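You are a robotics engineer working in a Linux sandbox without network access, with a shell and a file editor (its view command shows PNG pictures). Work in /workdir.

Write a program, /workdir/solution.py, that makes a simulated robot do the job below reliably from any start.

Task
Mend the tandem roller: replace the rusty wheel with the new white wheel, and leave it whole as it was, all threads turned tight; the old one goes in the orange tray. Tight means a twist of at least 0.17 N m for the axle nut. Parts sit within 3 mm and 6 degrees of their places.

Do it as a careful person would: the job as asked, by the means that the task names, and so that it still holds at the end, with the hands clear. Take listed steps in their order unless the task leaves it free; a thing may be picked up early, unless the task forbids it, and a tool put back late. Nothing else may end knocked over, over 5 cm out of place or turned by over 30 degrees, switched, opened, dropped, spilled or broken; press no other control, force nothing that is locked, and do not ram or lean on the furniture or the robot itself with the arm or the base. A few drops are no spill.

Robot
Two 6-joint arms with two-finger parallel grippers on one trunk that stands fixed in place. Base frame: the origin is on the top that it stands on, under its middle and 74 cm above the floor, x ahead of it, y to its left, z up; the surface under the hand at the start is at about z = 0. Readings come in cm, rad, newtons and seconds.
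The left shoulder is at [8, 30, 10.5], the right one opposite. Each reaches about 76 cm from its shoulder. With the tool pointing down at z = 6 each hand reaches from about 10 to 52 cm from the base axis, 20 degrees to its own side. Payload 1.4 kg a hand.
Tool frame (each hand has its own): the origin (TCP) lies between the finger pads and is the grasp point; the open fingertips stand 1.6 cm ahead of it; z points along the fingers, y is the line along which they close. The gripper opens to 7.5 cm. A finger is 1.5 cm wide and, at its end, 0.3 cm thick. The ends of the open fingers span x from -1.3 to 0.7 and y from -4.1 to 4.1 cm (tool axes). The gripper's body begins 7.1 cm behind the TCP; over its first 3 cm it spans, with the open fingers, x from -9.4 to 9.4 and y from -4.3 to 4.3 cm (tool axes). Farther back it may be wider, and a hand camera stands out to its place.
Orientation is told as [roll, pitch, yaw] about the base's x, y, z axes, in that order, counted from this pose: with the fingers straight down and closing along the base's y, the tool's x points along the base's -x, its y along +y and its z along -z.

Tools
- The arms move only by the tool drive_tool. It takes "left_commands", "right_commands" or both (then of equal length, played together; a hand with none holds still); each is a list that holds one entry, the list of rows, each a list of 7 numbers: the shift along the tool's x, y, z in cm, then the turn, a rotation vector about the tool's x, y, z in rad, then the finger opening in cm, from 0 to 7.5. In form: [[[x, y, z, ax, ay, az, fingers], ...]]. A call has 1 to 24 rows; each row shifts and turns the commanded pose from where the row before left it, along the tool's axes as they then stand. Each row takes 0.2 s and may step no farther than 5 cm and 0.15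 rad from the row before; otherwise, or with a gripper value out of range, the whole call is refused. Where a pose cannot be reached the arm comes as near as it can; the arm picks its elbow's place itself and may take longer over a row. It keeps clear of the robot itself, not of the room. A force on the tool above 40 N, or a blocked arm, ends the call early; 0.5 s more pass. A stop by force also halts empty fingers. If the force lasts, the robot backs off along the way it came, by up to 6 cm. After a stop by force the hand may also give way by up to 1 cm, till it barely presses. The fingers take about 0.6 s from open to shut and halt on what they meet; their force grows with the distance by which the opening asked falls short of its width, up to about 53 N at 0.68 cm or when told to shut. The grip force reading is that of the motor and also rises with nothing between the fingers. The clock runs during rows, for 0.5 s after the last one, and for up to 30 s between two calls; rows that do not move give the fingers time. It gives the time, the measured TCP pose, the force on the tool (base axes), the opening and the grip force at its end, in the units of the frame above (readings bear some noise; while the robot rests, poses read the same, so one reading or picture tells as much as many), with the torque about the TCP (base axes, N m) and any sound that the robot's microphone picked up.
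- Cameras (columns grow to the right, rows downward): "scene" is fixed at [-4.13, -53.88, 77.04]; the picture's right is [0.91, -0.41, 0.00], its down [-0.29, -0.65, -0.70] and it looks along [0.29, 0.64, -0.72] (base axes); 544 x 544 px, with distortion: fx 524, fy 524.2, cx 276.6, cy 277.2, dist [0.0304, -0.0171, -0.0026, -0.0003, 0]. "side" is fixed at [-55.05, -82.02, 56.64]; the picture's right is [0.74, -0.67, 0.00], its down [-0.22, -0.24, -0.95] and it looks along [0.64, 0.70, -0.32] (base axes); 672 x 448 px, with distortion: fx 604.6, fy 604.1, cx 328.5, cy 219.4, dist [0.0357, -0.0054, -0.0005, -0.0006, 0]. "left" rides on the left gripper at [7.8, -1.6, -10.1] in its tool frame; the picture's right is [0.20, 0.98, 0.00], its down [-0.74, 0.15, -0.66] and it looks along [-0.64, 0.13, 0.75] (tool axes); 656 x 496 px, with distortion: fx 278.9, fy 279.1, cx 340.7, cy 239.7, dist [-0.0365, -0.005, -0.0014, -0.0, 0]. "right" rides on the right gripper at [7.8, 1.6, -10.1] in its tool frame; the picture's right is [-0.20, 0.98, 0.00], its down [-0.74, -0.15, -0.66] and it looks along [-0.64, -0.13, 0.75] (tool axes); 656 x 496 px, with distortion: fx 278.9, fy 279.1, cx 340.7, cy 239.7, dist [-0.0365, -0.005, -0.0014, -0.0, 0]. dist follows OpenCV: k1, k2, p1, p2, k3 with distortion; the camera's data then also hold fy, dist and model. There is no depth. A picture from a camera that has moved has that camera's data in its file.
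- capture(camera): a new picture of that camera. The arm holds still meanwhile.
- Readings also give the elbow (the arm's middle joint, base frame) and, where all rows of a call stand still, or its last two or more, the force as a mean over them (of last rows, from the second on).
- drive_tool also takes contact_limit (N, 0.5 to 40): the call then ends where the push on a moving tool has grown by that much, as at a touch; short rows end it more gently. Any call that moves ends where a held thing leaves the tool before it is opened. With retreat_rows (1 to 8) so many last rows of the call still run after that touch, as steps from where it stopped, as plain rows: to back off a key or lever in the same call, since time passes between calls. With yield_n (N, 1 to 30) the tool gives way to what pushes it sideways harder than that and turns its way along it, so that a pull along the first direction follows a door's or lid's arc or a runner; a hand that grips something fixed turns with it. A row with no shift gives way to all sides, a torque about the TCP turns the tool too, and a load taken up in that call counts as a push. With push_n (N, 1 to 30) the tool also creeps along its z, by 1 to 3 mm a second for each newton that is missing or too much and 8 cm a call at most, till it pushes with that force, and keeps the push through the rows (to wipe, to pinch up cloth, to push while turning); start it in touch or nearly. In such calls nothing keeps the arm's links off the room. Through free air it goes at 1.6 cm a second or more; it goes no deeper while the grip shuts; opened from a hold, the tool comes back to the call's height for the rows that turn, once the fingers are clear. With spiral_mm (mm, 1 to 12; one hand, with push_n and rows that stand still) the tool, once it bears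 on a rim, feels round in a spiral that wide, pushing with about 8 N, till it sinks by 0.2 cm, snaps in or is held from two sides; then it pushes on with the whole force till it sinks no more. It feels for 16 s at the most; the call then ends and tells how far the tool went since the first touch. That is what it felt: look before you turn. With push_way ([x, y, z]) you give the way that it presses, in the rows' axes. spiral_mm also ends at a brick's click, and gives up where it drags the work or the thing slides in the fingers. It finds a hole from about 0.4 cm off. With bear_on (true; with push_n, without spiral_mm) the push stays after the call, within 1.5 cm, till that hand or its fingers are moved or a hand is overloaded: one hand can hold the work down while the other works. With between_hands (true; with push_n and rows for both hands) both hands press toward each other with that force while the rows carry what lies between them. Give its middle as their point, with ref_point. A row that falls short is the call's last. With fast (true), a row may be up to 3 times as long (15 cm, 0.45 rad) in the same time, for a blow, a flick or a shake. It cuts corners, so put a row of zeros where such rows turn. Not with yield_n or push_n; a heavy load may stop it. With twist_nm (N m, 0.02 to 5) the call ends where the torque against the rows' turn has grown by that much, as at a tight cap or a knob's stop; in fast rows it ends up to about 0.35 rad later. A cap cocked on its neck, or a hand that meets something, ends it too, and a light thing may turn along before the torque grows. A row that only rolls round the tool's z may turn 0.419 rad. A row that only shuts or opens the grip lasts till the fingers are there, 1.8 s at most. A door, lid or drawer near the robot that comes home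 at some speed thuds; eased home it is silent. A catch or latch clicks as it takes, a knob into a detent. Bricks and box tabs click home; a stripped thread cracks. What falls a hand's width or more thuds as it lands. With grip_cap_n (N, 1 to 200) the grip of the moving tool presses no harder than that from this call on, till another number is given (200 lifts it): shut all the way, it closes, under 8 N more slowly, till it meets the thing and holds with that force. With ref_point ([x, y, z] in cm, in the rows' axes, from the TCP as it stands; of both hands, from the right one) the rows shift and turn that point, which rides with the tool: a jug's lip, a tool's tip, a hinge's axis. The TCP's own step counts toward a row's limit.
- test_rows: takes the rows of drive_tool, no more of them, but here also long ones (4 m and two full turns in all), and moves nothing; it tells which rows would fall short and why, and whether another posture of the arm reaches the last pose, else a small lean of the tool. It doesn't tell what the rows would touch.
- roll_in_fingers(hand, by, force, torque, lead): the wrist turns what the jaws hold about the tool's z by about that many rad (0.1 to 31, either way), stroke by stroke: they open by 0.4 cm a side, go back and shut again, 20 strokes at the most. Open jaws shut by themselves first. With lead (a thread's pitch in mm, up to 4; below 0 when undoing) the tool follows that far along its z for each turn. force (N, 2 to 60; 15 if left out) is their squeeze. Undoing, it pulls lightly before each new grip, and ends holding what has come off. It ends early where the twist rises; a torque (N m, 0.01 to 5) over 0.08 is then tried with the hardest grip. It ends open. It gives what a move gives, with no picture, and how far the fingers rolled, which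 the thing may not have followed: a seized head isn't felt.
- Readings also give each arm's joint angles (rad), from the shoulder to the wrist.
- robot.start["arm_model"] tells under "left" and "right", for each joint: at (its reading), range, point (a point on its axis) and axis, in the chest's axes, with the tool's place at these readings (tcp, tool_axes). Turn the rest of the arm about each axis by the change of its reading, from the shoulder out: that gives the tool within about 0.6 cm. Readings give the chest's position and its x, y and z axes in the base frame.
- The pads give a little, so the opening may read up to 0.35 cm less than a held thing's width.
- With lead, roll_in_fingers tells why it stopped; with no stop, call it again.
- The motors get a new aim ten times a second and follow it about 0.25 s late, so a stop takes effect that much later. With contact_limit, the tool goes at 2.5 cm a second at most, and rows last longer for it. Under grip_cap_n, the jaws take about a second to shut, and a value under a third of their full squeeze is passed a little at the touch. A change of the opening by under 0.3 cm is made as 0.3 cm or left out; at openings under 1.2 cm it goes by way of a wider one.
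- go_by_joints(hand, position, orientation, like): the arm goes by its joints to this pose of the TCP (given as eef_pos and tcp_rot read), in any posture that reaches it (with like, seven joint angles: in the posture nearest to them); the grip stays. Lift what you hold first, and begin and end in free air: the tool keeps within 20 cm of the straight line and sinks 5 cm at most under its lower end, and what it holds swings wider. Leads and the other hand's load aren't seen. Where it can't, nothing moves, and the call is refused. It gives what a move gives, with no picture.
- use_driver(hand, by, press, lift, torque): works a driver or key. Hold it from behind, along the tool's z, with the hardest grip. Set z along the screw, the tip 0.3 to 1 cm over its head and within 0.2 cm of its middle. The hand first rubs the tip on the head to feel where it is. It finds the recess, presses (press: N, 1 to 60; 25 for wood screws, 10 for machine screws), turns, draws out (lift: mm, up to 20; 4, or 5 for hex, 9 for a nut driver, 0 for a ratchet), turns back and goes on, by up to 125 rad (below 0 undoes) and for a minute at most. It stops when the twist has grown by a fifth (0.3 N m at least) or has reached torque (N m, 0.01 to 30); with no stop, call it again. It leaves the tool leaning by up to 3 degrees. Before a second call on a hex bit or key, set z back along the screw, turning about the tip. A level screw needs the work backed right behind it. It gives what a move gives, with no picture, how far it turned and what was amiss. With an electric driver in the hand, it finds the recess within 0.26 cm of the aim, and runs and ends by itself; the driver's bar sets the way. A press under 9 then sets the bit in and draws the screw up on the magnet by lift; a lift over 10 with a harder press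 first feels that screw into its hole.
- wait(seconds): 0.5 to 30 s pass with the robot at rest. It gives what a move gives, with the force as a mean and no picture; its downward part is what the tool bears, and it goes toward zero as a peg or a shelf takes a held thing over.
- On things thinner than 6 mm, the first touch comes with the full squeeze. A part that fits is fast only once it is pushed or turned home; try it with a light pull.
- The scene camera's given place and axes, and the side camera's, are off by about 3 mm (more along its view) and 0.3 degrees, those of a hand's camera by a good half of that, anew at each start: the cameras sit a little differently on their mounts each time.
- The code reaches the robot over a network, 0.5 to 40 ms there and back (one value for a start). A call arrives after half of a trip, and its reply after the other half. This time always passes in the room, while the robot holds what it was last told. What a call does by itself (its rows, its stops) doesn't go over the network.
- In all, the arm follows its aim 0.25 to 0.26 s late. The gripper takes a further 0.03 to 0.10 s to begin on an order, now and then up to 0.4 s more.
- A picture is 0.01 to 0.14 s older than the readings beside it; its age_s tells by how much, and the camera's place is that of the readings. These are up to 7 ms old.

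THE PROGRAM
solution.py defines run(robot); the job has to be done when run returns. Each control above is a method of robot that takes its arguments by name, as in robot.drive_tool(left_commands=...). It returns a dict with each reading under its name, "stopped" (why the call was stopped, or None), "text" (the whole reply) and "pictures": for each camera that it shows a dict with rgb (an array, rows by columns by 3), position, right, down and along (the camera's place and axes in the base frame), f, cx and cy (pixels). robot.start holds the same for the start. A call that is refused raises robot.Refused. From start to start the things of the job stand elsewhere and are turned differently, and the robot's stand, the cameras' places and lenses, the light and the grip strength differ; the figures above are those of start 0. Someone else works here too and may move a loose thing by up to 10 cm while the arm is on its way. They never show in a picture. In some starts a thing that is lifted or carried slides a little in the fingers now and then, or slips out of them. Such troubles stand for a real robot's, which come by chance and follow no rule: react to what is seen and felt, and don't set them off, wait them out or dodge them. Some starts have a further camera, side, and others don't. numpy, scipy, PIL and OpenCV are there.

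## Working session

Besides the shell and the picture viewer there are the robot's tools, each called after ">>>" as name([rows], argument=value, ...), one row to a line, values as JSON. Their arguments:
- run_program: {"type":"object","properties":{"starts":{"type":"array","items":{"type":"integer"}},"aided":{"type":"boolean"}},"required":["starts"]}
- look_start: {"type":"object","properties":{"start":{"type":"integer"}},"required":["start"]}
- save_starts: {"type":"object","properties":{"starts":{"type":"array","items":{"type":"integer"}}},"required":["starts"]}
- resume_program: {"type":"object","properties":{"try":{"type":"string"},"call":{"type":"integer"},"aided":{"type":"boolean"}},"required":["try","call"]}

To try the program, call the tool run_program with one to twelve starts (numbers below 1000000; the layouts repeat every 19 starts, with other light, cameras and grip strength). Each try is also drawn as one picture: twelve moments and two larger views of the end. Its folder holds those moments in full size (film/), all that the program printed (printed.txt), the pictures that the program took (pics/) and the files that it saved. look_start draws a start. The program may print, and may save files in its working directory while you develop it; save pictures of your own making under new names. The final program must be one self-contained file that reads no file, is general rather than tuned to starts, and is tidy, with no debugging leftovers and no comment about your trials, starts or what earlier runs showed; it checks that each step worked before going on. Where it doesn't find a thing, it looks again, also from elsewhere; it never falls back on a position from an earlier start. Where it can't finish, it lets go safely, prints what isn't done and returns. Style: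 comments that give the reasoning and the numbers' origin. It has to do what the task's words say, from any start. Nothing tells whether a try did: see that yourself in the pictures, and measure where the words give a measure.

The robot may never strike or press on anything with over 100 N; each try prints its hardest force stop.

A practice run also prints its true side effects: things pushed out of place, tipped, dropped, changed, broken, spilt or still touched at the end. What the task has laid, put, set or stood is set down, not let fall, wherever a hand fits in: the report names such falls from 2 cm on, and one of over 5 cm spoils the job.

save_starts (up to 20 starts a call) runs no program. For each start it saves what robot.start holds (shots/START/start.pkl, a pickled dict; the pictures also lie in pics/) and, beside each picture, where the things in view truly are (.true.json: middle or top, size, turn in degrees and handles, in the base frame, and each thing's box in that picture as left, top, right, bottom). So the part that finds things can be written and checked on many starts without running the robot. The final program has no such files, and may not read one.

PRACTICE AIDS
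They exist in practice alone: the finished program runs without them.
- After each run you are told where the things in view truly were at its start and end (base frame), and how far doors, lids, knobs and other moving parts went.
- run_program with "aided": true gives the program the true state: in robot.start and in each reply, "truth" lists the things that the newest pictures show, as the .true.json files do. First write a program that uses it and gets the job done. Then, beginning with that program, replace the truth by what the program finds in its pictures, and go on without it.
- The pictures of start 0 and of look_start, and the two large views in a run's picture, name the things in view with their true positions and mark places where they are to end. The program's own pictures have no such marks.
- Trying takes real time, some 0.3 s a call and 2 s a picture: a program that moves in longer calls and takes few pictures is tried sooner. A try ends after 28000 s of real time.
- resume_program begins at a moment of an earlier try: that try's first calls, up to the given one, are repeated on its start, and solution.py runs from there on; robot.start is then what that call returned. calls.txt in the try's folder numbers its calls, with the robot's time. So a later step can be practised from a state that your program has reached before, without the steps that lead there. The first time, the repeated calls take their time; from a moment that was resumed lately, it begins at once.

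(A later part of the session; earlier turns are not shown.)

```bash
cd /workdir && sed -n 1330,1702p solution.py
```

```text
        """Takes the held part to just above target; gives target turned as the hand will set it down."""
        merit, tool = self.best_hold(arm, arm.part, arm.held, target)
        if merit <= 0:
            raise Trouble(f"the {arm.part.name} cannot be set down as it is held")
        self.go(arm, tool)
        target = tool * arm.held
        self.measure(arm)
        return target

    def put(self, arm, target):
        """Sets the held part down at target and checks by a fresh picture that it lies there."""
        part = arm.part
        if self.tray.holds(target):  # the tray is loose: see from above its rim that it is still there
            self.carry(arm, target.moved(Z * 4))
            if not self.pinpoint(self.look(arm), self.tray):
                self.tray.pose = None
                raise Trouble("the tray has gone")
            target = self.tray.seat()
        target = self.carry(arm, target)
        if self.on_stud(part, target):
            self.feed(arm, target)
        for push in (0.2, 0.5, 0.8):  # each 0.1 cm too deep presses with about 2 N
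            arm.travel(target.moved(-push * Z) * arm.held.inv, 0.5, free=False)
            self.check_grip(arm)
            if (arm.pose * arm.held).p[2] < target.p[2] + 0.25:
                break
        self.let_go(arm)
        if not self.lies_at(arm, part, target):
            part.lost = True
            raise Trouble(f"the {part.name} does not lie where it was put")

    def let_go(self, arm):
        part, pose = arm.part, arm.pose * arm.held
        arm.jaws(part.width + part.play)
        part.pose, arm.part = level(pose(part.middle), pose.yaw) * Pose(-part.middle), None
        self.rise(arm, self.safe_height(arm, arm.pose))

    def feed(self, arm, target):
        """Lowers the held part over its stud in short steps, with a picture after each.

        The arm strays up to 0.3 cm in a descent, twice what the chamfers take up. So where the part stalls, on
        the stud's tip or on its shoulder, it is stirred under a light push, in a spiral that closes on the stud.
        The push itself bends the arm aside, so each spiral is aimed off by what the last one missed.
        """
        part, stir, lead = arm.part, 0.0, np.zeros(3)
        holes = np.outer((-1, 1) if part is self.plate else (0,), Y * STUD_Y)
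        entry = target.moved(Z * (STUD_TOP + 0.25 - target.p[2]))
        arm.travel(entry * arm.held.inv, 0.5)
        for _ in range(3):
            arm.settle(entry * arm.held.inv, arm.held.p, (0.09, 0.15, 0.015, 0.015 if part is self.plate else 0.1), 5)
            self.measure(arm)
            if np.abs(part.pose(holes) - entry(holes))[:, :2].max() < 0.12:
                break
        for _ in range(16):
            left, aside = part.pose(holes)[:, 2].max() - target.p[2], (part.pose.p - target.p) * (1, 1, 0)
            if left < (0.2 if stir > 0.3 else 0.1) and np.linalg.norm(aside) < 0.25:  # heights are seen to 0.1 cm
                return
            lead = np.clip(lead - aside, -0.6, 0.6) * bool(stir)
            goal = target.moved(lead + Z * max(left - (0.4 if stir else 0.7), -0.3)) * arm.held.inv
            spiral = [goal.moved(stir * s * turn(Z * s * 5 * np.pi) @ X) for s in np.linspace(1, 0, 20)]
            arm.follow(arm.between(arm.pose, goal, 0.25) + spiral * bool(stir), free=False)
            self.measure(arm)
            sunk = left - (part.pose(holes)[:, 2].max() - target.p[2])
            stir = 0.0 if sunk > 0.3 else min(stir + 0.3, 0.6)
        raise Trouble(f"the {part.name} does not go on the stud")

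    def lies_at(self, arm, part, target):
        if not self.pinpoint(self.look(arm), part):
            return False
        if not self.on_stud(part, target):
            return self.tray.holds(part.pose) == self.tray.holds(target)
        if self.on_stud(part, part.pose) and abs(part.pose.p[2] - target.p[2]) < 0.25 and part.pose.tilt < 0.1:
            part.pose = target
            return True
        return False

    def recover(self, arm):
        """After a mishap: sets down what is still held, or notes where it may have fallen, and lifts the hand."""
        arm.anchor()
        part = arm.part
        if part is None:
            arm.jaws(min(max(arm.opening, arm.width + 1.2, 2.5), 7.5))
            return self.rise(arm, self.safe_height(arm, arm.pose))
        part.pose = arm.pose * arm.held
        if arm.grips(part):
            with suppress(Trouble):
                spot = self.free_spot(part, lambda spot: self.best_hold(arm, part, arm.held, spot)[0] > 0)
                self.go(arm, self.best_hold(arm, part, arm.held, spot)[1])
            with suppress(Trouble):  # wherever it has got to, down till it stands
                arm.travel(arm.pose.moved(-Z * (self.clearance(part, arm.pose * arm.held) + 0.2)), 0.5, free=False)
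        self.let_go(arm)
        part.pose, part.lost = part.pose.moved(-Z * self.clearance(part, part.pose)), True

    def persist(self, step, *args):
        """Does a step, starting it afresh after each mishap. Either way the hands end empty."""
        for tries_left in range(5, -1, -1):
            try:
                return step(*args)
            except Trouble as trouble:
                print(f"Trouble: {trouble}.")
                if self.busy:
                    self.busy.mishaps.append(self.busy.goal)
                    with suppress(Trouble):
                        self.recover(self.busy)
                if not tries_left:
                    raise

    def move(self, part, target):
        """Takes the part to target, by way of the table if no one hand reaches both places."""
        for _ in range(3):
            arm = self.take(part, target)
            direct = self.best_hold(arm, part, arm.held, target)[0] > 0
            goal = target if direct else self.free_spot(part, lambda spot: (
                self.best_hold(arm, part, arm.held, spot)[0] > 0 and self.plan(part, [spot, target])))
            self.put(arm, goal)
            if direct:
                return
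        raise Trouble(f"the {part.name} cannot be brought to its place")

    def set_aside(self, arm):
        part = arm.part
        spot = self.free_spot(part, lambda spot: self.best_hold(arm, part, arm.held, spot)[0] > 0.15)
        self.put(arm, spot)

    # The nuts. The last joint turns a little over half a turn, so they are turned stroke by stroke.

    def stroke_range(self, nut):
        """(arm, low, high): the arm that can swing farthest round the nut, and between which yaws.

        Far out the wrist cannot bend enough for an upright hand, so the nut may be gripped at a slant.
        """
        options = []
        for arm in self.arms:
            far = np.hypot(*(nut.pose.p - arm.pivots[0])[:2])
            for nut.pitch in (0.0, -0.12):
                run = []
                for yaw in arm.bearing(nut.pose.p) + np.arange(-2.2, 2.2, 0.05):
                    run = run + [yaw] if arm.room(self.nut_grip(nut, yaw).moved(Z)) > 0.09 else []
                    if run:
                        options.append((run[-1] - run[0] - 0.03 * far + 5 * nut.pitch, nut.pitch, arm, run[0], run[-1]))
        if not options:
            raise Trouble("no hand reaches the nut")
        _, nut.pitch, *best = max(options, key=lambda option: option[0])
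        return best

    def nut_grip(self, nut, yaw):
        """The fingertips stay 0.4 cm off the plate, more than the arm strays in a swing."""
        return level((*nut.pose.p[:2], max(nut.pose.p[2], NUT_SEAT + 0.1)), yaw) * hold(nut, 0, nut.pitch).inv

    def nut_height(self, arm, nut):
        """Sees how far the nut is up its stud; None if it is not there."""
        view = self.look(arm)
        fit = fit_thing(view, nut, nut.pose, (0.2, 0.2, 0.4, 0.01, 0.01, 0.01))
        if fit.share < 0.6 or likeness(view, nut, fit.pose) < 0.5:
            return None
        nut.pose = level((*nut.pose.p[:2], fit.pose.p[2]))
        return fit.pose.p[2]

    def threaded(self, nut, side):
        """Tells if the nut was last seen upright on its stud, and if so centres it there."""
        if nut.pose is None or nut.lost or nut.pose.apart(self.roller.seat(side, 0)) > 0.5 or nut.pose.R[2, 2] < 0.98:
            return False
        nut.pose = self.roller.seat(side, np.clip(nut.pose.p[2], NUT_SEAT, THREAD_START))
        return True

    def straddle(self, arm, nut, yaw):
        """Sees that the nut is on its stud, at need from a second side, and comes down round it, fingers open."""
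        self.gauge(arm)
        for heading in (yaw, arm.bearing(nut.pose.p)):
            self.go(arm, self.nut_grip(nut, heading), nut.width + nut.play)
            if self.nut_height(arm, nut) is not None:
                if heading != yaw:
                    self.go(arm, self.nut_grip(nut, yaw))
                    self.look(arm)
                return self.lower_onto(arm, self.nut_grip(nut, yaw))
        nut.lost = True
        raise Trouble("the nut is not to be seen on its stud")

    def swing_back(self, arm, nut, yaw):
        bearing = arm.bearing(nut.pose.p)
        now = bearing + wrap(arm.pose.yaw - bearing)
        arm.opening = nut.width + nut.play
        stop = arm.roll(self.nut_grip(nut, now), nut.pose.p, yaw - now, free=True)
        if stop or arm.settle(self.nut_grip(nut, yaw), within=(0.25, 0.18, 0.03, 0.2), tries=4) > 3:
            raise Trouble("the open fingers caught on something")

    def squared(self, arm, nut):
        """The pose into which the closing fingers pull the hand."""
        here = Pose(arm.pose.p, pointing_down(arm.pose.yaw, nut.pitch))
        return here * Pose(Y * here.inv(nut.pose.p)[1])

    def unscrew(self, nut, side):
        """Turns the nut off its stud and lays it on the table."""
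        if not self.threaded(nut, side):
            self.search(nut, lambda: self.approach(nut, None))
            if not self.threaded(nut, side):
                return self.clear_away(nut)
        arm, low, high = self.stroke_range(nut)
        self.straddle(arm, nut, low)
        gain = LEAD * (high - low) / (2 * np.pi)
        for stroke in range(int(3 * (THREAD_START - NUT_SEAT) / gain)):
            if stroke % 3 == 2:
                self.nut_height(arm, nut)
            start, arm.opening = self.squared(arm, nut), nut.width - 1
            # Once most of the thread is undone, each stroke ends with a pull: the hand rises if the nut is off.
            pull = 0.7 * (max(stroke * gain, nut.pose.p[2] - NUT_SEAT) > 0.35)
            stop = arm.roll(start, nut.pose.p, high - low, gain, pull)
            if stop or not arm.grips(nut):
                nut.lost = True
                raise Trouble("the fingers slid off the nut")
            # The arm itself gives by up to 0.3 cm, but a free nut that is let go above the stud's tip topples.
            if pull and arm.pose.p[2] - start.p[2] > gain + 0.12:
                arm.travel(arm.pose.moved(Z * 0.8), free=False)
            risen = arm.pose.p[2] - start.p[2]
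            if pull and risen > gain + 0.5:
                nut.pose = nut.pose.moved(Z * risen)
                self.lift(arm, nut, hold(nut, 0, nut.pitch))
                return self.set_aside(arm)
            nut.pose = nut.pose.moved(Z * gain * (nut.pose.p[2] < THREAD_START))
            self.swing_back(arm, nut, low)
        raise Trouble("the nut does not come off")

    def screw_on(self, nut, side):
        """Sets the nut on its stud, runs it down and tightens it."""
        if nut.pose is None or nut.lost:
            self.search(nut, lambda: self.approach(nut, None))
        if not self.threaded(nut, side):
            self.move(nut, self.roller.seat(side, THREAD_START))
        arm, low, high = self.stroke_range(nut)
        self.straddle(arm, nut, high)
        gain = LEAD * (high - low) / (2 * np.pi)
        for stroke in range(int(3 * (THREAD_START - NUT_SEAT) / gain)):
            start, arm.opening = self.squared(arm, nut), nut.width - 1
            push = 0.2 * (nut.pose.p[2] > THREAD_START - 0.15)  # till the thread has caught
            # The stop comes up to 0.35 rad late, which adds about 0.25 N m: still less than the grip passes.
            stop = arm.roll(start.moved(-Z * push), nut.pose.p, low - high, -gain, twist_nm=0.12)
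            if not arm.grips(nut):
                raise Trouble("the fingers slid off the nut")
            nut.pose = nut.pose.moved(-Z * gain * (not stop and nut.pose.p[2] > NUT_SEAT))
            self.swing_back(arm, nut, (low + high) / 2 + 0.5 if stop else high)
            if stop or stroke % 3 == 2:
                height = self.nut_height(arm, nut)
                if height is None:
                    raise Trouble("the nut is not to be seen on its stud")
                if stop and height < NUT_SEAT + 0.2 and self.tighten(arm, nut):
                    arm.jaws(nut.width + nut.play)
                    return self.rise(arm, self.safe_height(arm, arm.pose))
                if stop:
                    self.swing_back(arm, nut, high)
        raise Trouble("the nut does not come down tight")

    def tighten(self, arm, nut):
        """Turns in steps of 3 degrees (0.04 N m each on a seated nut) till the torque read says it is tight."""
        arm.roll(self.nut_grip(nut, arm.pose.yaw), nut.pose.p, -0.2, free=True)
        friction = max(arm.torque, 0.03)  # what turning the open hand the same way reads
        start, torques = self.squared(arm, nut), [0.0]
        arm.jaws(nut.width - 1)
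        for step in range(16):
            arm.roll(Pose(nut.pose.p, turn(-Z * 0.05 * step)) * start.moved(-nut.pose.p), nut.pose.p, -0.05)
            torques.append(arm.torque - friction)
            if min(torques[-2:]) > TIGHT:
                break
        return sorted(torques)[-2] > 0.8 * TIGHT and arm.grips(nut)

    # The steps.

    def find_roller(self):
        for view in self.lookouts():
            # A fixed camera's tilt is known well, that of a hand's camera only to some degrees.
            sag, tilt, reaches = (0.5, 0.08, (12, 8, 5, 3, 2, 2)) if view.pose.p[2] < 40 else (1e-3, 1e-4, (5, 3, 2, 2))
            guesses = [guess * Pose(shift) * flip for guess in sightings(view, self.roller, 0.0)
                       for shift in grid(*[np.array([-0.8, 0, 0.8])] * 2).reshape(-1, 3) for flip in Roller.flips]
            spread = (1, 1, sag, tilt, tilt, 0.05)
            fits = [fit_thing(view, self.roller, guess, spread, reaches=reaches) for guess in guesses]
            best = best_of(fit for fit in fits if fit.share > 0.8 and fit.count > 50)  # a quarter of its outline
            if best and self.confirm_roller(level(best.pose.p * (1, 1, 0), best.pose.yaw)):
                self.plate.pose = self.roller.seat(0, PLATE_SEAT)
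                for side, nut, wheel in zip((-1, 1), self.nuts, (self.rusty, self.kept)):
                    nut.pose, wheel.pose = self.roller.seat(side, NUT_SEAT), self.roller.seat(side, WHEEL_SEAT)
                for thing in (self.tray, self.spare):
                    thing.pose = next(iter(self.leads(view, thing, [0.0])), None)
                return
        raise Trouble("the roller is not to be found")

    def confirm_roller(self, pose):
        """Its outline is nearly the same either way round; the nuts, seen from close by, tell which is right."""
        arm = self.nearest_arm(pose(Y * STUD_Y))
        self.go(arm, self.vantage(arm, pose.p, 10))
        view, options = arm.capture(), []
        read = view.pose
        for flip in Roller.flips:
            self.roller.pose, view.pose = pose * flip, read
            view.pose = fit_camera(view, self.roller, True).pose
            brass = min(likeness(view, Nut(), self.roller.seat(side, NUT_SEAT)) for side in (-1, 1))
            options.append((brass, self.roller.pose))
        brass, pose = max(options, key=lambda option: option[0])
        self.roller.pose = pose if brass > 0.75 else None  # the wrong way round, a third of each nut is missed
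        return self.roller.pose is not None

    def find_the_rest(self):
        """Before anything comes apart, and so that the hands can keep clear of them."""
        for thing in (self.tray, self.spare):
            if thing.pose is None:
                self.search(thing, lambda: self.inspect(thing))

    def make_room(self):
        """A hand that starts inward of its shoulder would be in the other's way, so it gets a home straight ahead."""
        for arm in self.arms:
            if abs(arm.home.p[1]) < abs(arm.pivots[0][1]) - 3:
                arm.home = self.vantage(arm, arm.pivots[0] + X, 12)
                self.go(arm, arm.home)

    def clear_away(self, part):
        """Lays the part on the table, unless it is seen to lie there."""
        if part.pose is None or part.lost or part.pose.p[2] < 0.5:
            self.search(part, lambda: self.approach(part, None))
        if part.pose.p[2] > 0.5 or part.pose.tilt > 0.1:
            spot = None
            if self.plan(part, [part.pose]):  # the hand that takes it must have somewhere to put it
                spot = self.free_spot(part, lambda spot: self.plan(part, [part.pose, spot]))
            self.set_aside(self.take(part, spot))

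    def tell_wheels(self):
        """With the plate off, both wheels lie open to view."""
        for view in self.lookouts():
            rust = {side: likeness(view, self.rusty, self.roller.seat(side, WHEEL_SEAT)) for side in (-1, 1)}
            side = max(rust, key=rust.get)
            if rust[side] > rust[-side] + 0.3:
                self.rusty_side = side
                self.rusty.pose, self.kept.pose = (self.roller.seat(s, WHEEL_SEAT) for s in (side, -side))
                return
        raise Trouble("the rusty wheel cannot be told from the good one")

    def discard_rusty(self):
        if self.rusty.lost:
            self.search(self.rusty, lambda: self.inspect(self.rusty))
        self.search(self.tray, lambda: self.inspect(self.tray))
        if not self.tray.holds(self.rusty.pose) or self.rusty.pose.tilt > 0.1:
            self.move(self.rusty, self.tray.seat())

    def fit_spare(self):
        self.move(self.spare, self.roller.seat(self.rusty_side, WHEEL_SEAT))

    def fit_plate(self):
        self.move(self.plate, self.roller.seat(0, PLATE_SEAT))

    def steps(self):
        return [("find the roller", self.find_roller),
                ("find the tray and the new wheel", self.find_the_rest),
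                ("make room for both hands", self.make_room),
                ("take the first nut off", self.unscrew, self.nuts[1], 1),
                ("take the second nut off", self.unscrew, self.nuts[0], -1),
                ("lift the side plate off", self.clear_away, self.plate),
                ("tell which wheel is rusty", self.tell_wheels),
                ("put the rusty wheel in the tray", self.discard_rusty),
                ("put the new wheel on", self.fit_spare),
                ("put the side plate back", self.fit_plate),
                ("tighten the first nut", self.screw_on, self.nuts[1], 1),
                ("tighten the second nut", self.screw_on, self.nuts[0], -1)]


def run(robot):
    job = Job(robot)
    steps = job.steps()
    try:
        while steps:
            job.persist(*steps[0][1:])
            steps.pop(0)
        print("The roller is mended.")
    except Trouble as trouble:
        print(f"Stopped: {trouble}. Not done: {', '.join(step[0] for step in steps)}.")
    with suppress(Trouble):
        job.park()
```

```bash
cd /workdir && ls runs/049_start506 && cat runs/049_start506/printed.txt && grep -n "left the tool" runs/049_start5*/calls.txt | cut -c1-400; head -c 1500 runs/049_start506/calls.txt; cat tmp/seq.py
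```

```text
calls.txt
film
film.png
pics
printed.txt
solution.py
Trouble: the left hand stopped in row 10 (left hand): the held thing left the tool; the commanded pose is now the measured one.
The roller is mended.
1 0.1 s capture
2 0.1 s capture
3 0.2 s capture
4 2.4 s go_by_joints
5 4.7 s drive_tool
6 4.8 s capture
7 8.6 s drive_tool
8 12.6 s drive_tool
9 12.6 s capture
10 18.2 s drive_tool
11 18.3 s capture
12 19.7 s drive_tool
13 20.4 s drive_tool
14 21.2 s drive_tool
15 25.7 s drive_tool
16 30.5 s drive_tool
17 35.1 s drive_tool
18 39.8 s drive_tool
19 39.9 s capture
20 44.5 s drive_tool
21 49.3 s drive_tool
22 53.8 s drive_tool
23 58.6 s drive_tool
24 63.2 s drive_tool
25 68.0 s drive_tool
26 68.0 s capture
27 72.6 s drive_tool
28 77.5 s drive_tool
29 82.5 s drive_tool
30 87.2 s drive_tool
31 92.2 s drive_tool
32 97.0 s drive_tool
33 97.0 s capture
34 102.0 s drive_tool
35 106.8 s drive_tool
36 111.8 s drive_tool
37 112.8 s drive_tool
38 112.8 s capture
39 112.9 s capture
40 112.9 s capture
41 118.5 s drive_tool
42 120.1 s drive_tool
43 120.1 s capture
44 121.5 s drive_tool
45 122.7 s drive_tool
46 124.0 s drive_tool
47 124.1 s capture
48 125.7 s drive_tool
49 130.7 s drive_tool
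50 130.7 s capture
51 132.3 s drive_tool
52 136.8 s drive_tool
53 141.4 s drive_tool
54 142.2 s drive_tool
55 142.9 s drive_tool
56 147.5 s drive_tool
57 152.2 s drive_tool
58 152.3 s capture
59 156.9 s drive_tool
60 161.7 s drive_tool
61 162.6 s drive_tool
62 163.4 s drive_tool
63 164.1 s drive_tool
64 164.9 s drive_tool
65 169.5 s drive_tool
66 174.2 s drive_tool
67 178.8 s drive_tool
68 183.6 s drive_tool
69 183.6 s capture
70 188.7 s drive_tool
71 193.4 s drive_tool
72 198.4 s drive_tool
73 203.2 s driimport cv2,glob,numpy as np,json,sys
d,a,b=sys.argv[1],int(sys.argv[2]),int(sys.argv[3])
fs=[f for f in sorted(glob.glob(f'runs/{d}/pics/*.png')) if a<=int(f.split('/')[-1].split('_')[0])<=b][:20]
ims=[]
for f in fs:
    im=cv2.resize(cv2.imread(f),(380,290)); cv2.putText(im,f.split('/')[-1][:-4],(3,18),0,.6,(0,255,255),2); ims.append(im)
while len(ims)%4: ims.append(ims[0]*0)
cv2.imwrite('tmp/seq.png',np.vstack([np.hstack(ims[i:i+4]) for i in range(0,len(ims),4)]))
```

```bash
cd /workdir && ls runs/049_start506/pics | tr '\n' ' ' | head -c 3000; echo; ls runs/049_start506/film; cat runs/049_start506/pics/$(ls runs/049_start506/pics | grep json | sed -n 20p) | head -c 1200; echo; ls src tmp | head -100; cat build.sh
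```

```text
000_left.json 000_left.png 000_right.json 000_right.png 000_scene.json 000_scene.png 000_side.json 000_side.png 001_left.json 001_left.png 002_right.json 002_right.png 003_scene.json 003_scene.png 006_left.json 006_left.png 010_left.json 010_left.png 013_left.json 013_left.png 023_left.json 023_left.png 033_left.json 033_left.png 043_left.json 043_left.png 050_left.json 050_left.png 051_scene.json 051_scene.png 052_left.json 052_left.png 056_left.json 056_left.png 060_left.json 060_left.png 064_left.json 064_left.png 074_left.json 074_left.png 088_left.json 088_left.png 103_left.json 103_left.png 111_left.json 111_left.png 112_scene.json 112_scene.png 113_left.json 113_left.png 116_left.json 116_left.png 120_left.json 120_left.png 121_scene.json 121_scene.png 122_left.json 122_left.png 125_left.json 125_left.png 130_left.json 130_left.png 131_scene.json 131_scene.png 132_left.json 132_left.png 142_right.json 142_right.png 144_right.json 144_right.png 146_right.json 146_right.png 147_scene.json 147_scene.png 150_right.json 150_right.png 152_right.json 152_right.png 159_right.json 159_right.png 162_right.json 162_right.png 163_right.json 163_right.png 165_right.json 165_right.png 169_right.json 169_right.png 175_left.json 175_left.png 180_left.json 180_left.png 182_left.json 182_left.png 188_left.json 188_left.png 191_left.json 191_left.png 193_left.json 193_left.png 195_left.json 195_left.png 197_left.json 197_left.png 199_left.json 199_left.png 203_left.json 203_left.png 205_left.json 205_left.png 211_left.json 211_left.png 213_left.json 213_left.png 220_left.json 220_left.png 222_left.json 222_left.png 224_left.json 224_left.png 228_left.json 228_left.png 230_left.json 230_left.png 235_left.json 235_left.png 238_left.json 238_left.png 241_left.json 241_left.png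 243_left.json 243_left.png 247_left.json 247_left.png 250_left.json 250_left.png 261_left.json 261_left.png 269_left.json 269_left.png 277_left.json 277_left.png 282_left.json 282_left.png 295_left.json 295_left.png 300_left.json 300_left.png 302_left.json 302_left.png 307_left.json 307_left.png 313_left.json 313_left.png 315_left.json 315_left.png 319_left.json 319_left.png 321_left.json 321_left.png 331_left.json 331_left.png 339_left.json 339_left.png 347_left.json 347_left.png 352_left.json 352_left.png 
00_0s.png
01_26s.png
02_63s.png
03_112s.png
04_141s.png
05_184s.png
06_227s.png
07_272s.png
08_335s.png
09_444s.png
10_552s.png
11_661s.png
{"position": [39.51, 11.82, 15.61], "right": [0.5547, -0.8321, -0.0032], "down": [-0.6181, -0.4147, 0.6678], "along": [-0.557, -0.3684, -0.7444], "f": 278.9, "cx": 340.7, "cy": 239.7, "fy": 279.1, "dist": [-0.0365, -0.005, -0.0014, -0.0, 0], "model": "radial", "age_s": 0.035}
src:
__pycache__
a_vision.py
b_arm.py
dev.py
exp.py
exp2.py
p
sol.py
x_dev.py

tmp:
a.png
an2.pkl
b.png
ba.pkl
ba.py
ba2.py
ba3.py
bias.py
c.png
col.py
cover.py
dbg.py
det.py
e1.py
e2.py
e3.py
e4.py
e5.py
e6.py
e7.py
edge.py
edge2.py
edge3.py
edge4.py
edge5.py
edge6.py
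edgeR_0.pkl
edgeR_C.pkl
edgeR_CB.pkl
edgeR_D.pkl
edge_cases.pkl
held.py
hole.py
k1.py
k2.py
lag.py
m.png
m0.png
m1.png
m2.png
m3.png
m408.png
n1.py
n2.py
n3.py
n4.py
nutz.py
o.png
o2
one.py
p1.py
p2.py
p5.py
p_037
p_039
p_044
p_045
p_047
p_049
ph.png
ph1.out
ph1.py
ph2.py
ph3.py
ph4.py
ph_nut.pkl
ph_nut.pkl.rows
ph_wheel.pkl
ph_wheel.pkl.rows
pl.png
pl.py
pl_209.png
pl_212.png
pl_214.png
pl_215.png
plan1.py
plan2.py
plan3.py
r0.txt
r1.py
r1.txt
r2.txt
reach.py
rect.py
reg.py
run.py
self.py
seq.py
cd /workdir; cat src/p/[1-5]_*.py > src/sol.py
cat > solution.py <<EOT
import sys
sys.path.insert(0, '/workdir/src')
import dev
def run(robot):
    dev.run(robot, $1)
EOT
```

```bash
cd /workdir && python tmp/seq.py 049_start506 111 182 && cp tmp/seq.png tmp/seq506.png; ls runs/049_start529/pics | grep png | tr '\n' ' '
```

```text
000_left.png 000_right.png 000_scene.png 000_side.png 001_left.png 002_right.png 003_scene.png 007_left.png 008_scene.png 010_left.png 012_left.png 015_left.png 025_left.png 038_left.png 048_left.png 055_left.png 056_scene.png 057_left.png 061_left.png 065_left.png 071_right.png 075_right.png 085_right.png 095_right.png 105_right.png 111_right.png 112_scene.png 113_right.png 115_right.png 119_right.png 120_scene.png 121_right.png 126_left.png 132_left.png 133_scene.png 134_left.png 137_left.png 141_left.png 142_scene.png 147_right.png 149_right.png 157_right.png 159_right.png 160_right.png 162_right.png 167_right.png 170_right.png 174_right.png 176_right.png 184_right.png 186_right.png 188_right.png 190_right.png 193_right.png 197_right.png 200_right.png 203_right.png 207_right.png 209_right.png 211_right.png 213_right.png 217_right.png 221_left.png 227_left.png 234_left.png 236_left.png 242_left.png 244_left.png 251_left.png 253_left.png 255_left.png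 259_left.png 262_left.png 266_left.png 268_left.png 271_left.png 273_left.png 277_left.png 279_left.png 291_left.png 299_left.png 307_left.png 311_left.png 323_left.png 327_left.png 330_left.png 335_left.png 337_left.png 341_left.png 348_right.png 359_right.png 367_right.png 375_right.png 379_right.png 
```

View /workdir/tmp/seq506.png

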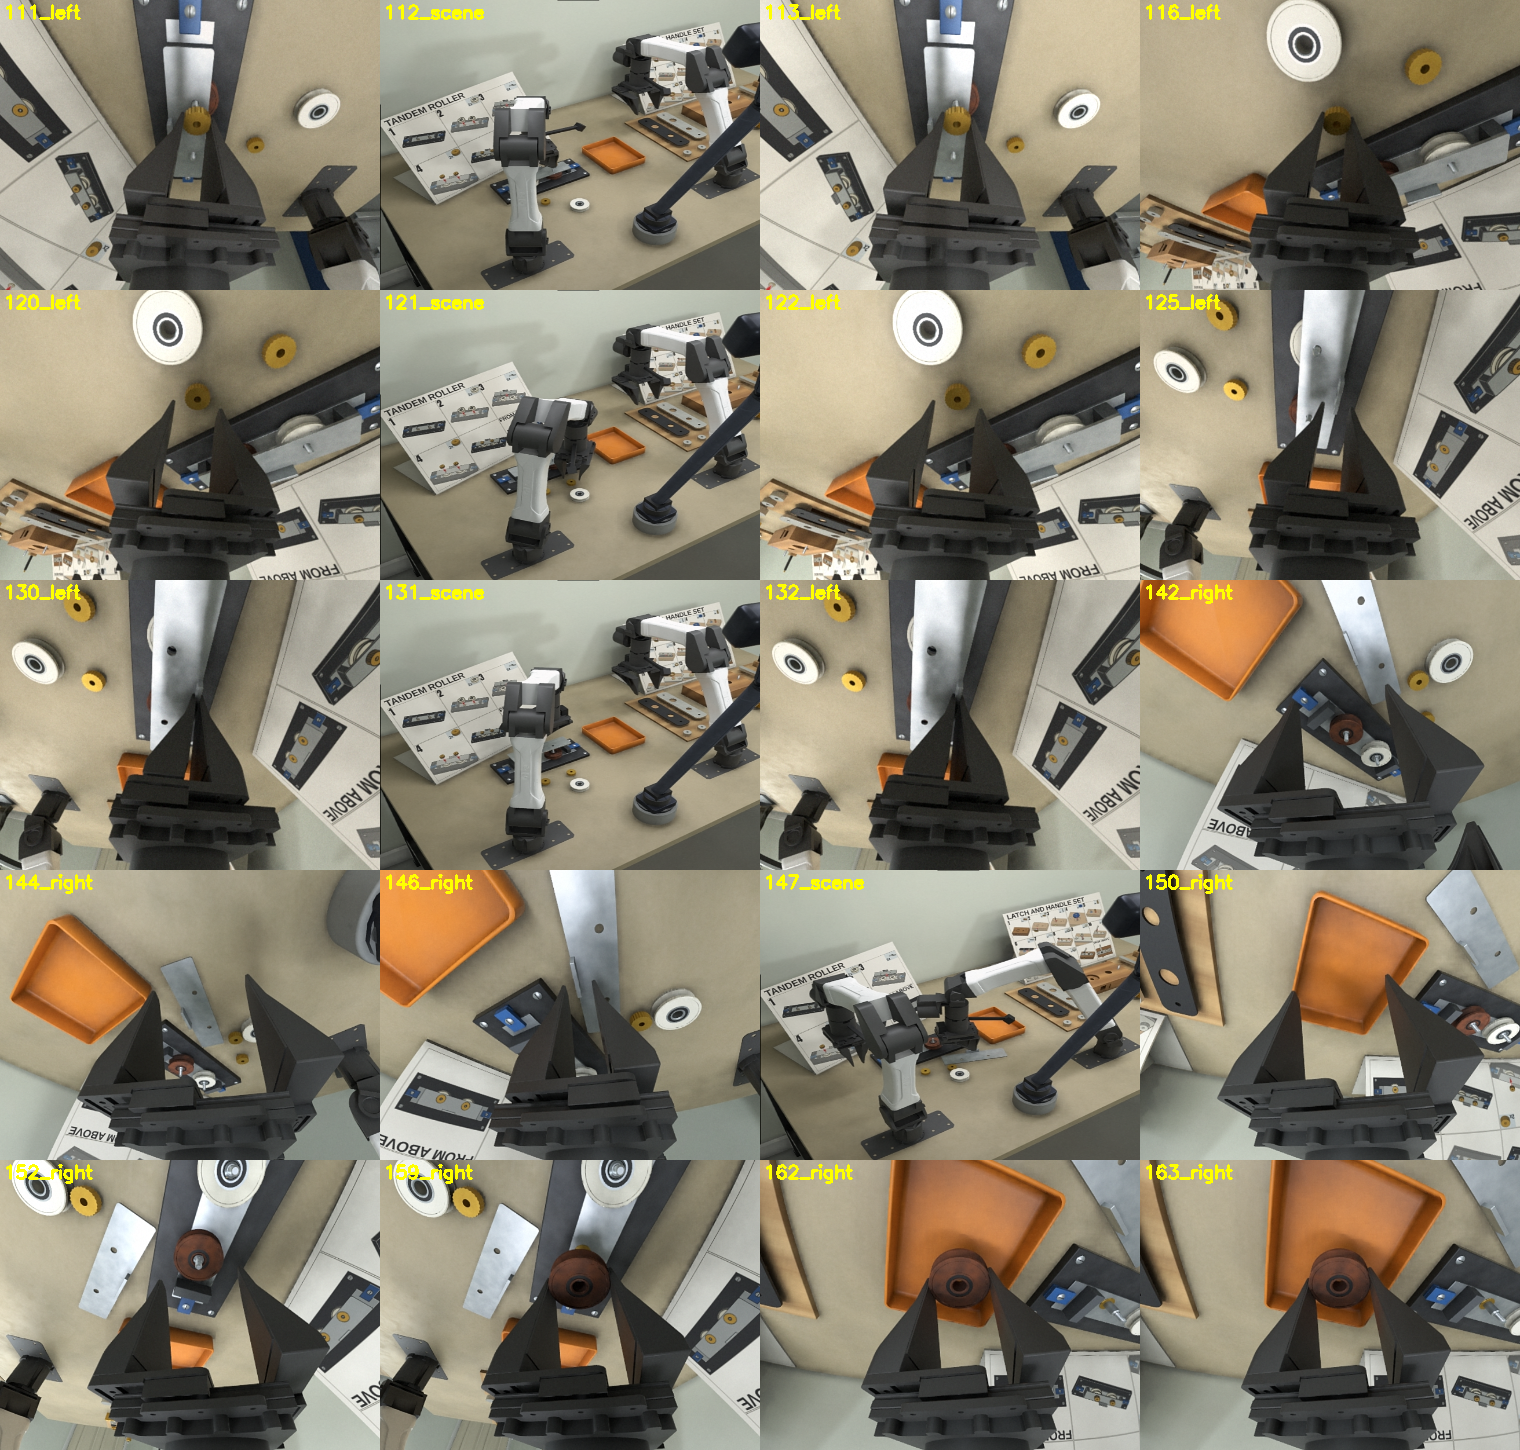

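```bash
cd /workdir && python tmp/seq.py 049_start529 220 341; sed -n 185,215p runs/049_start529/calls.txt | tr '\n' ';'; cat src/dev.py | head -120
```

```text
185 358.4 s drive_tool;186 359.9 s drive_tool;187 359.9 s capture;188 364.0 s drive_tool;189 364.7 s go_by_joints;190 369.3 s drive_tool;191 369.3 s capture;192 370.9 s drive_tool;193 371.8 s drive_tool;194 372.9 s drive_tool;195 373.9 s drive_tool;196 373.9 s capture;197 376.0 s drive_tool;198 376.7 s go_by_joints;199 377.4 s go_by_joints;200 378.4 s drive_tool;201 379.7 s drive_tool;202 383.4 s drive_tool;203 383.4 s capture;204 389.7 s drive_tool;205 389.7 s capture;206 393.4 s drive_tool;207 394.3 s drive_tool;208 395.9 s drive_tool;209 396.8 s drive_tool;210 396.8 s capture;211 400.0 s drive_tool;212 400.0 s capture;213 401.2 s drive_tool;214 402.0 s drive_tool;215 402.9 s drive_tool;"""Development wrapper: logs, saves pictures and the job's state. Not part of the solution."""
import sys, pickle, time, traceback, numpy as np
import sol
from sol import *
np.set_printoptions(linewidth=250, suppress=True, precision=2)
class Spy:
    def __init__(s, robot, n=0):
        s.r, s.start, s.Refused, s.n, s.t, s.truth = robot, robot.start, robot.Refused, n, robot.start.get('time_s', 0), None
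    def __getattr__(s, k):
        f = getattr(s.r, k)
        def g(**kw):
            r = f(**kw); s.n += 1; s.last = r; s.t = r.get('time_s', s.t); s.truth = r.get('truth', s.truth)
            if k in ('drive_tool', 'go_by_joints'):
                arms = G['job'].arms if 'job' in G else []
                pickle.dump(dict(n=s.n, k=k, kw=kw, r={a: b for a, b in r.items() if a not in ('pictures', 'truth')}, aim={a.side: a.aim.copy() for a in arms}, part={a.side: a.part and a.part.name for a in arms}), G.setdefault('calls', None) or G.__setitem__('calls', open('calls.pkl', 'wb')) or G['calls']); G['calls'].flush()
            if k == 'drive_tool':
                extra = [l[:110] for l in r['text'].split('\n') if not l.startswith(('time_s', 'left_', 'right_', 'chest', 'stops so far')) and 'joints allow' not in l]
                if extra: log('!!', extra)
            return r
        return g
G = {}
class Abort(Exception): pass
def log(*a):
    s = G['spy']; print(f'[{s.n} {s.t:.0f}s]', *a, file=G['f'], flush=True)
def rel(p):
    return G['job'].roller.pose.inv(p) if G['job'].roller.pose is not None else p
def true_near(name, p):
    """truth of the nearest thing of that name, in the true roller frame"""
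    s = G['spy']
    if not s.truth or 'O' not in G: return ''
    key = {'new white wheel': 'white wheel'}.get(name, name)
    c = [(np.array([*t['centre'][:2], t['foot_top_z'][0]]) - G['O'] - (0.7 * (key == 'side plate'), 0, 0), t['tilt'], t['yaw']) for t in s.truth if t['name'] == key and 'centre' in t]
    if not c: return 'true: unseen'
    b = min(c, key=lambda c: np.linalg.norm(c[0] - p)); return f'true {b[0]} tilt {b[1]} yaw {b[2]}'
def freeze(job):
    keep = [(o, o.robot) for o in [job] + job.arms]
    for o, _ in keep: o.robot = None
    last, job.last = getattr(job, 'last', None), None
    b = pickle.dumps(job)
    for o, r in keep: o.robot = r
    job.last = last
    return b
def patch():
    def wrap_(cls, name, after=None, before=None):
        f = getattr(cls, name)
        def g(self, *a, **k):
            if before: before(self, *a, **k)
            r = f(self, *a, **k)
            if after: after(self, r, *a, **k)
            return r
        setattr(cls, name, g)
    def keep(job, v, tag):
        s = G['spy']; pic = list(s.last['pictures'].values())[0]
        pickle.dump(dict(pictures={tag: pic}, side=tag, cam=(v.pose.p, v.pose.R), table=v.table, free=np.packbits(v.free), job=freeze(job), truth=s.truth, O=G.get('O')), open(f'v{s.n:04d}_{tag}.pkl', 'wb'))
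    def b_look(job, arm): G['before'] = arm.pose
    def a_look(job, v, arm):
        g = G['before'].gap(arm.pose)
        log('look', arm.side, v.fit.count, round(v.fit.share, 2), 'corr' if v.gauged else 'NOFIX', g[:3], np.degrees(g[3:]).round(1), 'at', rel(arm.pose.p), 'yaw', round(np.degrees(arm.pose.yaw)), 'tilt', round(np.degrees(arm.pose.tilt), 1), 'w', arm.width)
        keep(job, v, arm.side)
    wrap_(Job, 'look', a_look, b_look)
    wrap_(Job, 'overview', lambda job, v, camera='scene': (log('overview', camera), keep(job, v, camera)))
    def fit_log(tag, job, thing, extra=''):
        f = job.last; p = rel(f.pose.p)
        log('  ', tag, thing.name, f.count, round(f.share, 2), p, 'tilt', round(np.degrees(np.arccos(f.pose.R[2, 2])), 1), 'yaw', round(np.degrees(f.pose.yaw), 1), extra, true_near(thing.name, p))
    wrap_(Job, 'recognise', lambda job, r, v, thing, guess, *a, **k: (r and setattr(job, 'last', r), job.last and fit_log(('seen' if r else 'NOT') + str(len(guess)), job, thing, round(likeness(v, thing, job.last.pose), 2))))
    wrap_(Job, 'nut_height', lambda job, r, arm, nut: fit_log('height' if r else 'NOT', job, nut))
    wrap_(Job, 'measure', lambda job, r, arm, *a, **k: fit_log('held', job, arm.part, f'{arm.held.p} x {job.last.x}'))
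    wrap_(Job, 'tighten', lambda job, r, arm, nut: log('tighten', r, np.array(job.torques)))
    wrap_(Job, 'free_spot', lambda job, r, part, u: log('spot', part.name, rel(r.p)))
    wrap_(Job, 'go', before=lambda job, arm, goal, *a, **k: log('go', arm.side, rel(goal.p), round(np.degrees(goal.yaw)), 'tilt', round(np.degrees(goal.tilt))))
    def b_settle(arm, *a, **k): G['n0'] = G['spy'].n
    wrap_(Arm, 'settle', lambda arm, r, *a, **k: G['spy'].n > G['n0'] and log('   settle', round(r, 2), 'calls', G['spy'].n - G['n0']), b_settle)
    def state(arm): return rel(arm.pose.p), 'yaw', round(np.degrees(arm.pose.yaw)), 'tilt', round(np.degrees(arm.pose.tilt), 1), 'w', arm.width, 'g', arm.reply[arm.side + '_grasp_force'], 'F', arm.reply[arm.side + '_wrist_force'], 'T', arm.torque
    wrap_(Arm, 'roll', lambda arm, r, start, c, by, *a, **k: abs(by) > .1 and log('   roll', round(np.degrees(by)), *state(arm), true_near('axle nut', rel(c))))
    wrap_(Arm, 'travel', lambda arm, r, goal, *a, **k: log('   travel', rel(goal.p), '->', *state(arm)))
    wrap_(Arm, 'jaws', lambda arm, r, o: log('   jaws', o, *state(arm)))
    wrap_(Job, 'drag_clear', before=lambda job, part: log('PRINT drag', rel(part.pose(part.middle)), part.pose.R[:, 2]))
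    wrap_(Job, 'roll_over', before=lambda job, part: log('PRINT roll_over', rel(part.pose(part.middle)), part.pose.R[:, 2]))
    def b_rec(job, arm): log('RECOVER', arm.side, arm.part and arm.part.name)
    wrap_(Job, 'recover', before=b_rec)
    def pr(*a):
        log('PRINT', *a); G['np'] = G.get('np', 0) + 1
        if G['np'] < (1 if 'limit' in G else 5) or a[0] in ('done', 'FAILED'): print(' '.join(map(str, a))[:120])
        G['nf'] = (G.get('nf', 0) + 1) * ('not to be found' in a[0])
        if G['nf'] > 1 and G.get('limit') == 1000: G['nf'] = -1; raise Abort()
        if G['np'] > G.get('limit', 8) and a[0].startswith('Trouble'): raise RuntimeError('too many troubles')
    sol.print = pr
def chaos(p, names):
    """simulated slips in carrying"""
    rng = np.random.default_rng(int(abs(G['spy'].start['left_eef_pos'][0] * 100 + G['spy'].start['right_eef_pos'][2] * 1e4))); f = Arm.follow; G['limit'] = 30; count = {}
    def follow(arm, poses, free=True):
        if arm.part and poses[0].apart(poses[-1]) > 3 and any(n in arm.part.name for n in names) and rng.random() < p and count.get((arm.part, G.get('step')), 0) < 2 and sys._getframe(3).f_code.co_name != 'recover':
            count[arm.part, G.get('step')] = count.get((arm.part, G.get('step')), 0) + 1
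            f(arm, poses[:rng.integers(1, len(poses))], free); o = arm.opening
            log('DROP', arm.part.name, rel((arm.pose * arm.held).p))
            arm.robot.drive_tool(**{arm.side + '_commands': [[[0.] * 6 + [min(7.5, arm.part.width + 0.8)]]]}); arm.told = arm.part.width + 0.8
            arm.robot.wait(seconds=1); arm.jaws(o)
            raise Trouble('DROPPED')
        f(arm, poses, free)
    Arm.follow = follow
def run(robot, resume=None, only=None, call=None, drops=None):
    t0 = time.time(); G['f'] = open('log.txt', 'w')
    spy = G['spy'] = Spy(robot); first = 0
    patch()
    if drops: chaos(*drops)
    if resume:
        d = pickle.load(open('/workdir/runs/' + resume, 'rb')); job = pickle.loads(d['job']); first, spy.n = d['step'], d['n']
        if d.get('O') is not None: G['O'] = d['O']
        for o in [job] + job.arms: o.robot = spy
    else:
        job = Job(spy)
        if 'truth' in robot.start:
            G['O'] = np.array([[*t['centre'][:2], 0] for t in robot.start['truth'] if t['name'] == 'side plate'][0]) - (0.7, 0, 0)
    G['job'] = job
    pickle.dump({a: b for a, b in robot.start.items() if a not in ('pictures', 'truth')}, open('start.pkl', 'wb'))
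    if callable(only): return only(job)
    steps = job.steps()
    try:
        for i in range(first, len(steps)):
            if only and i not in only: continue
```

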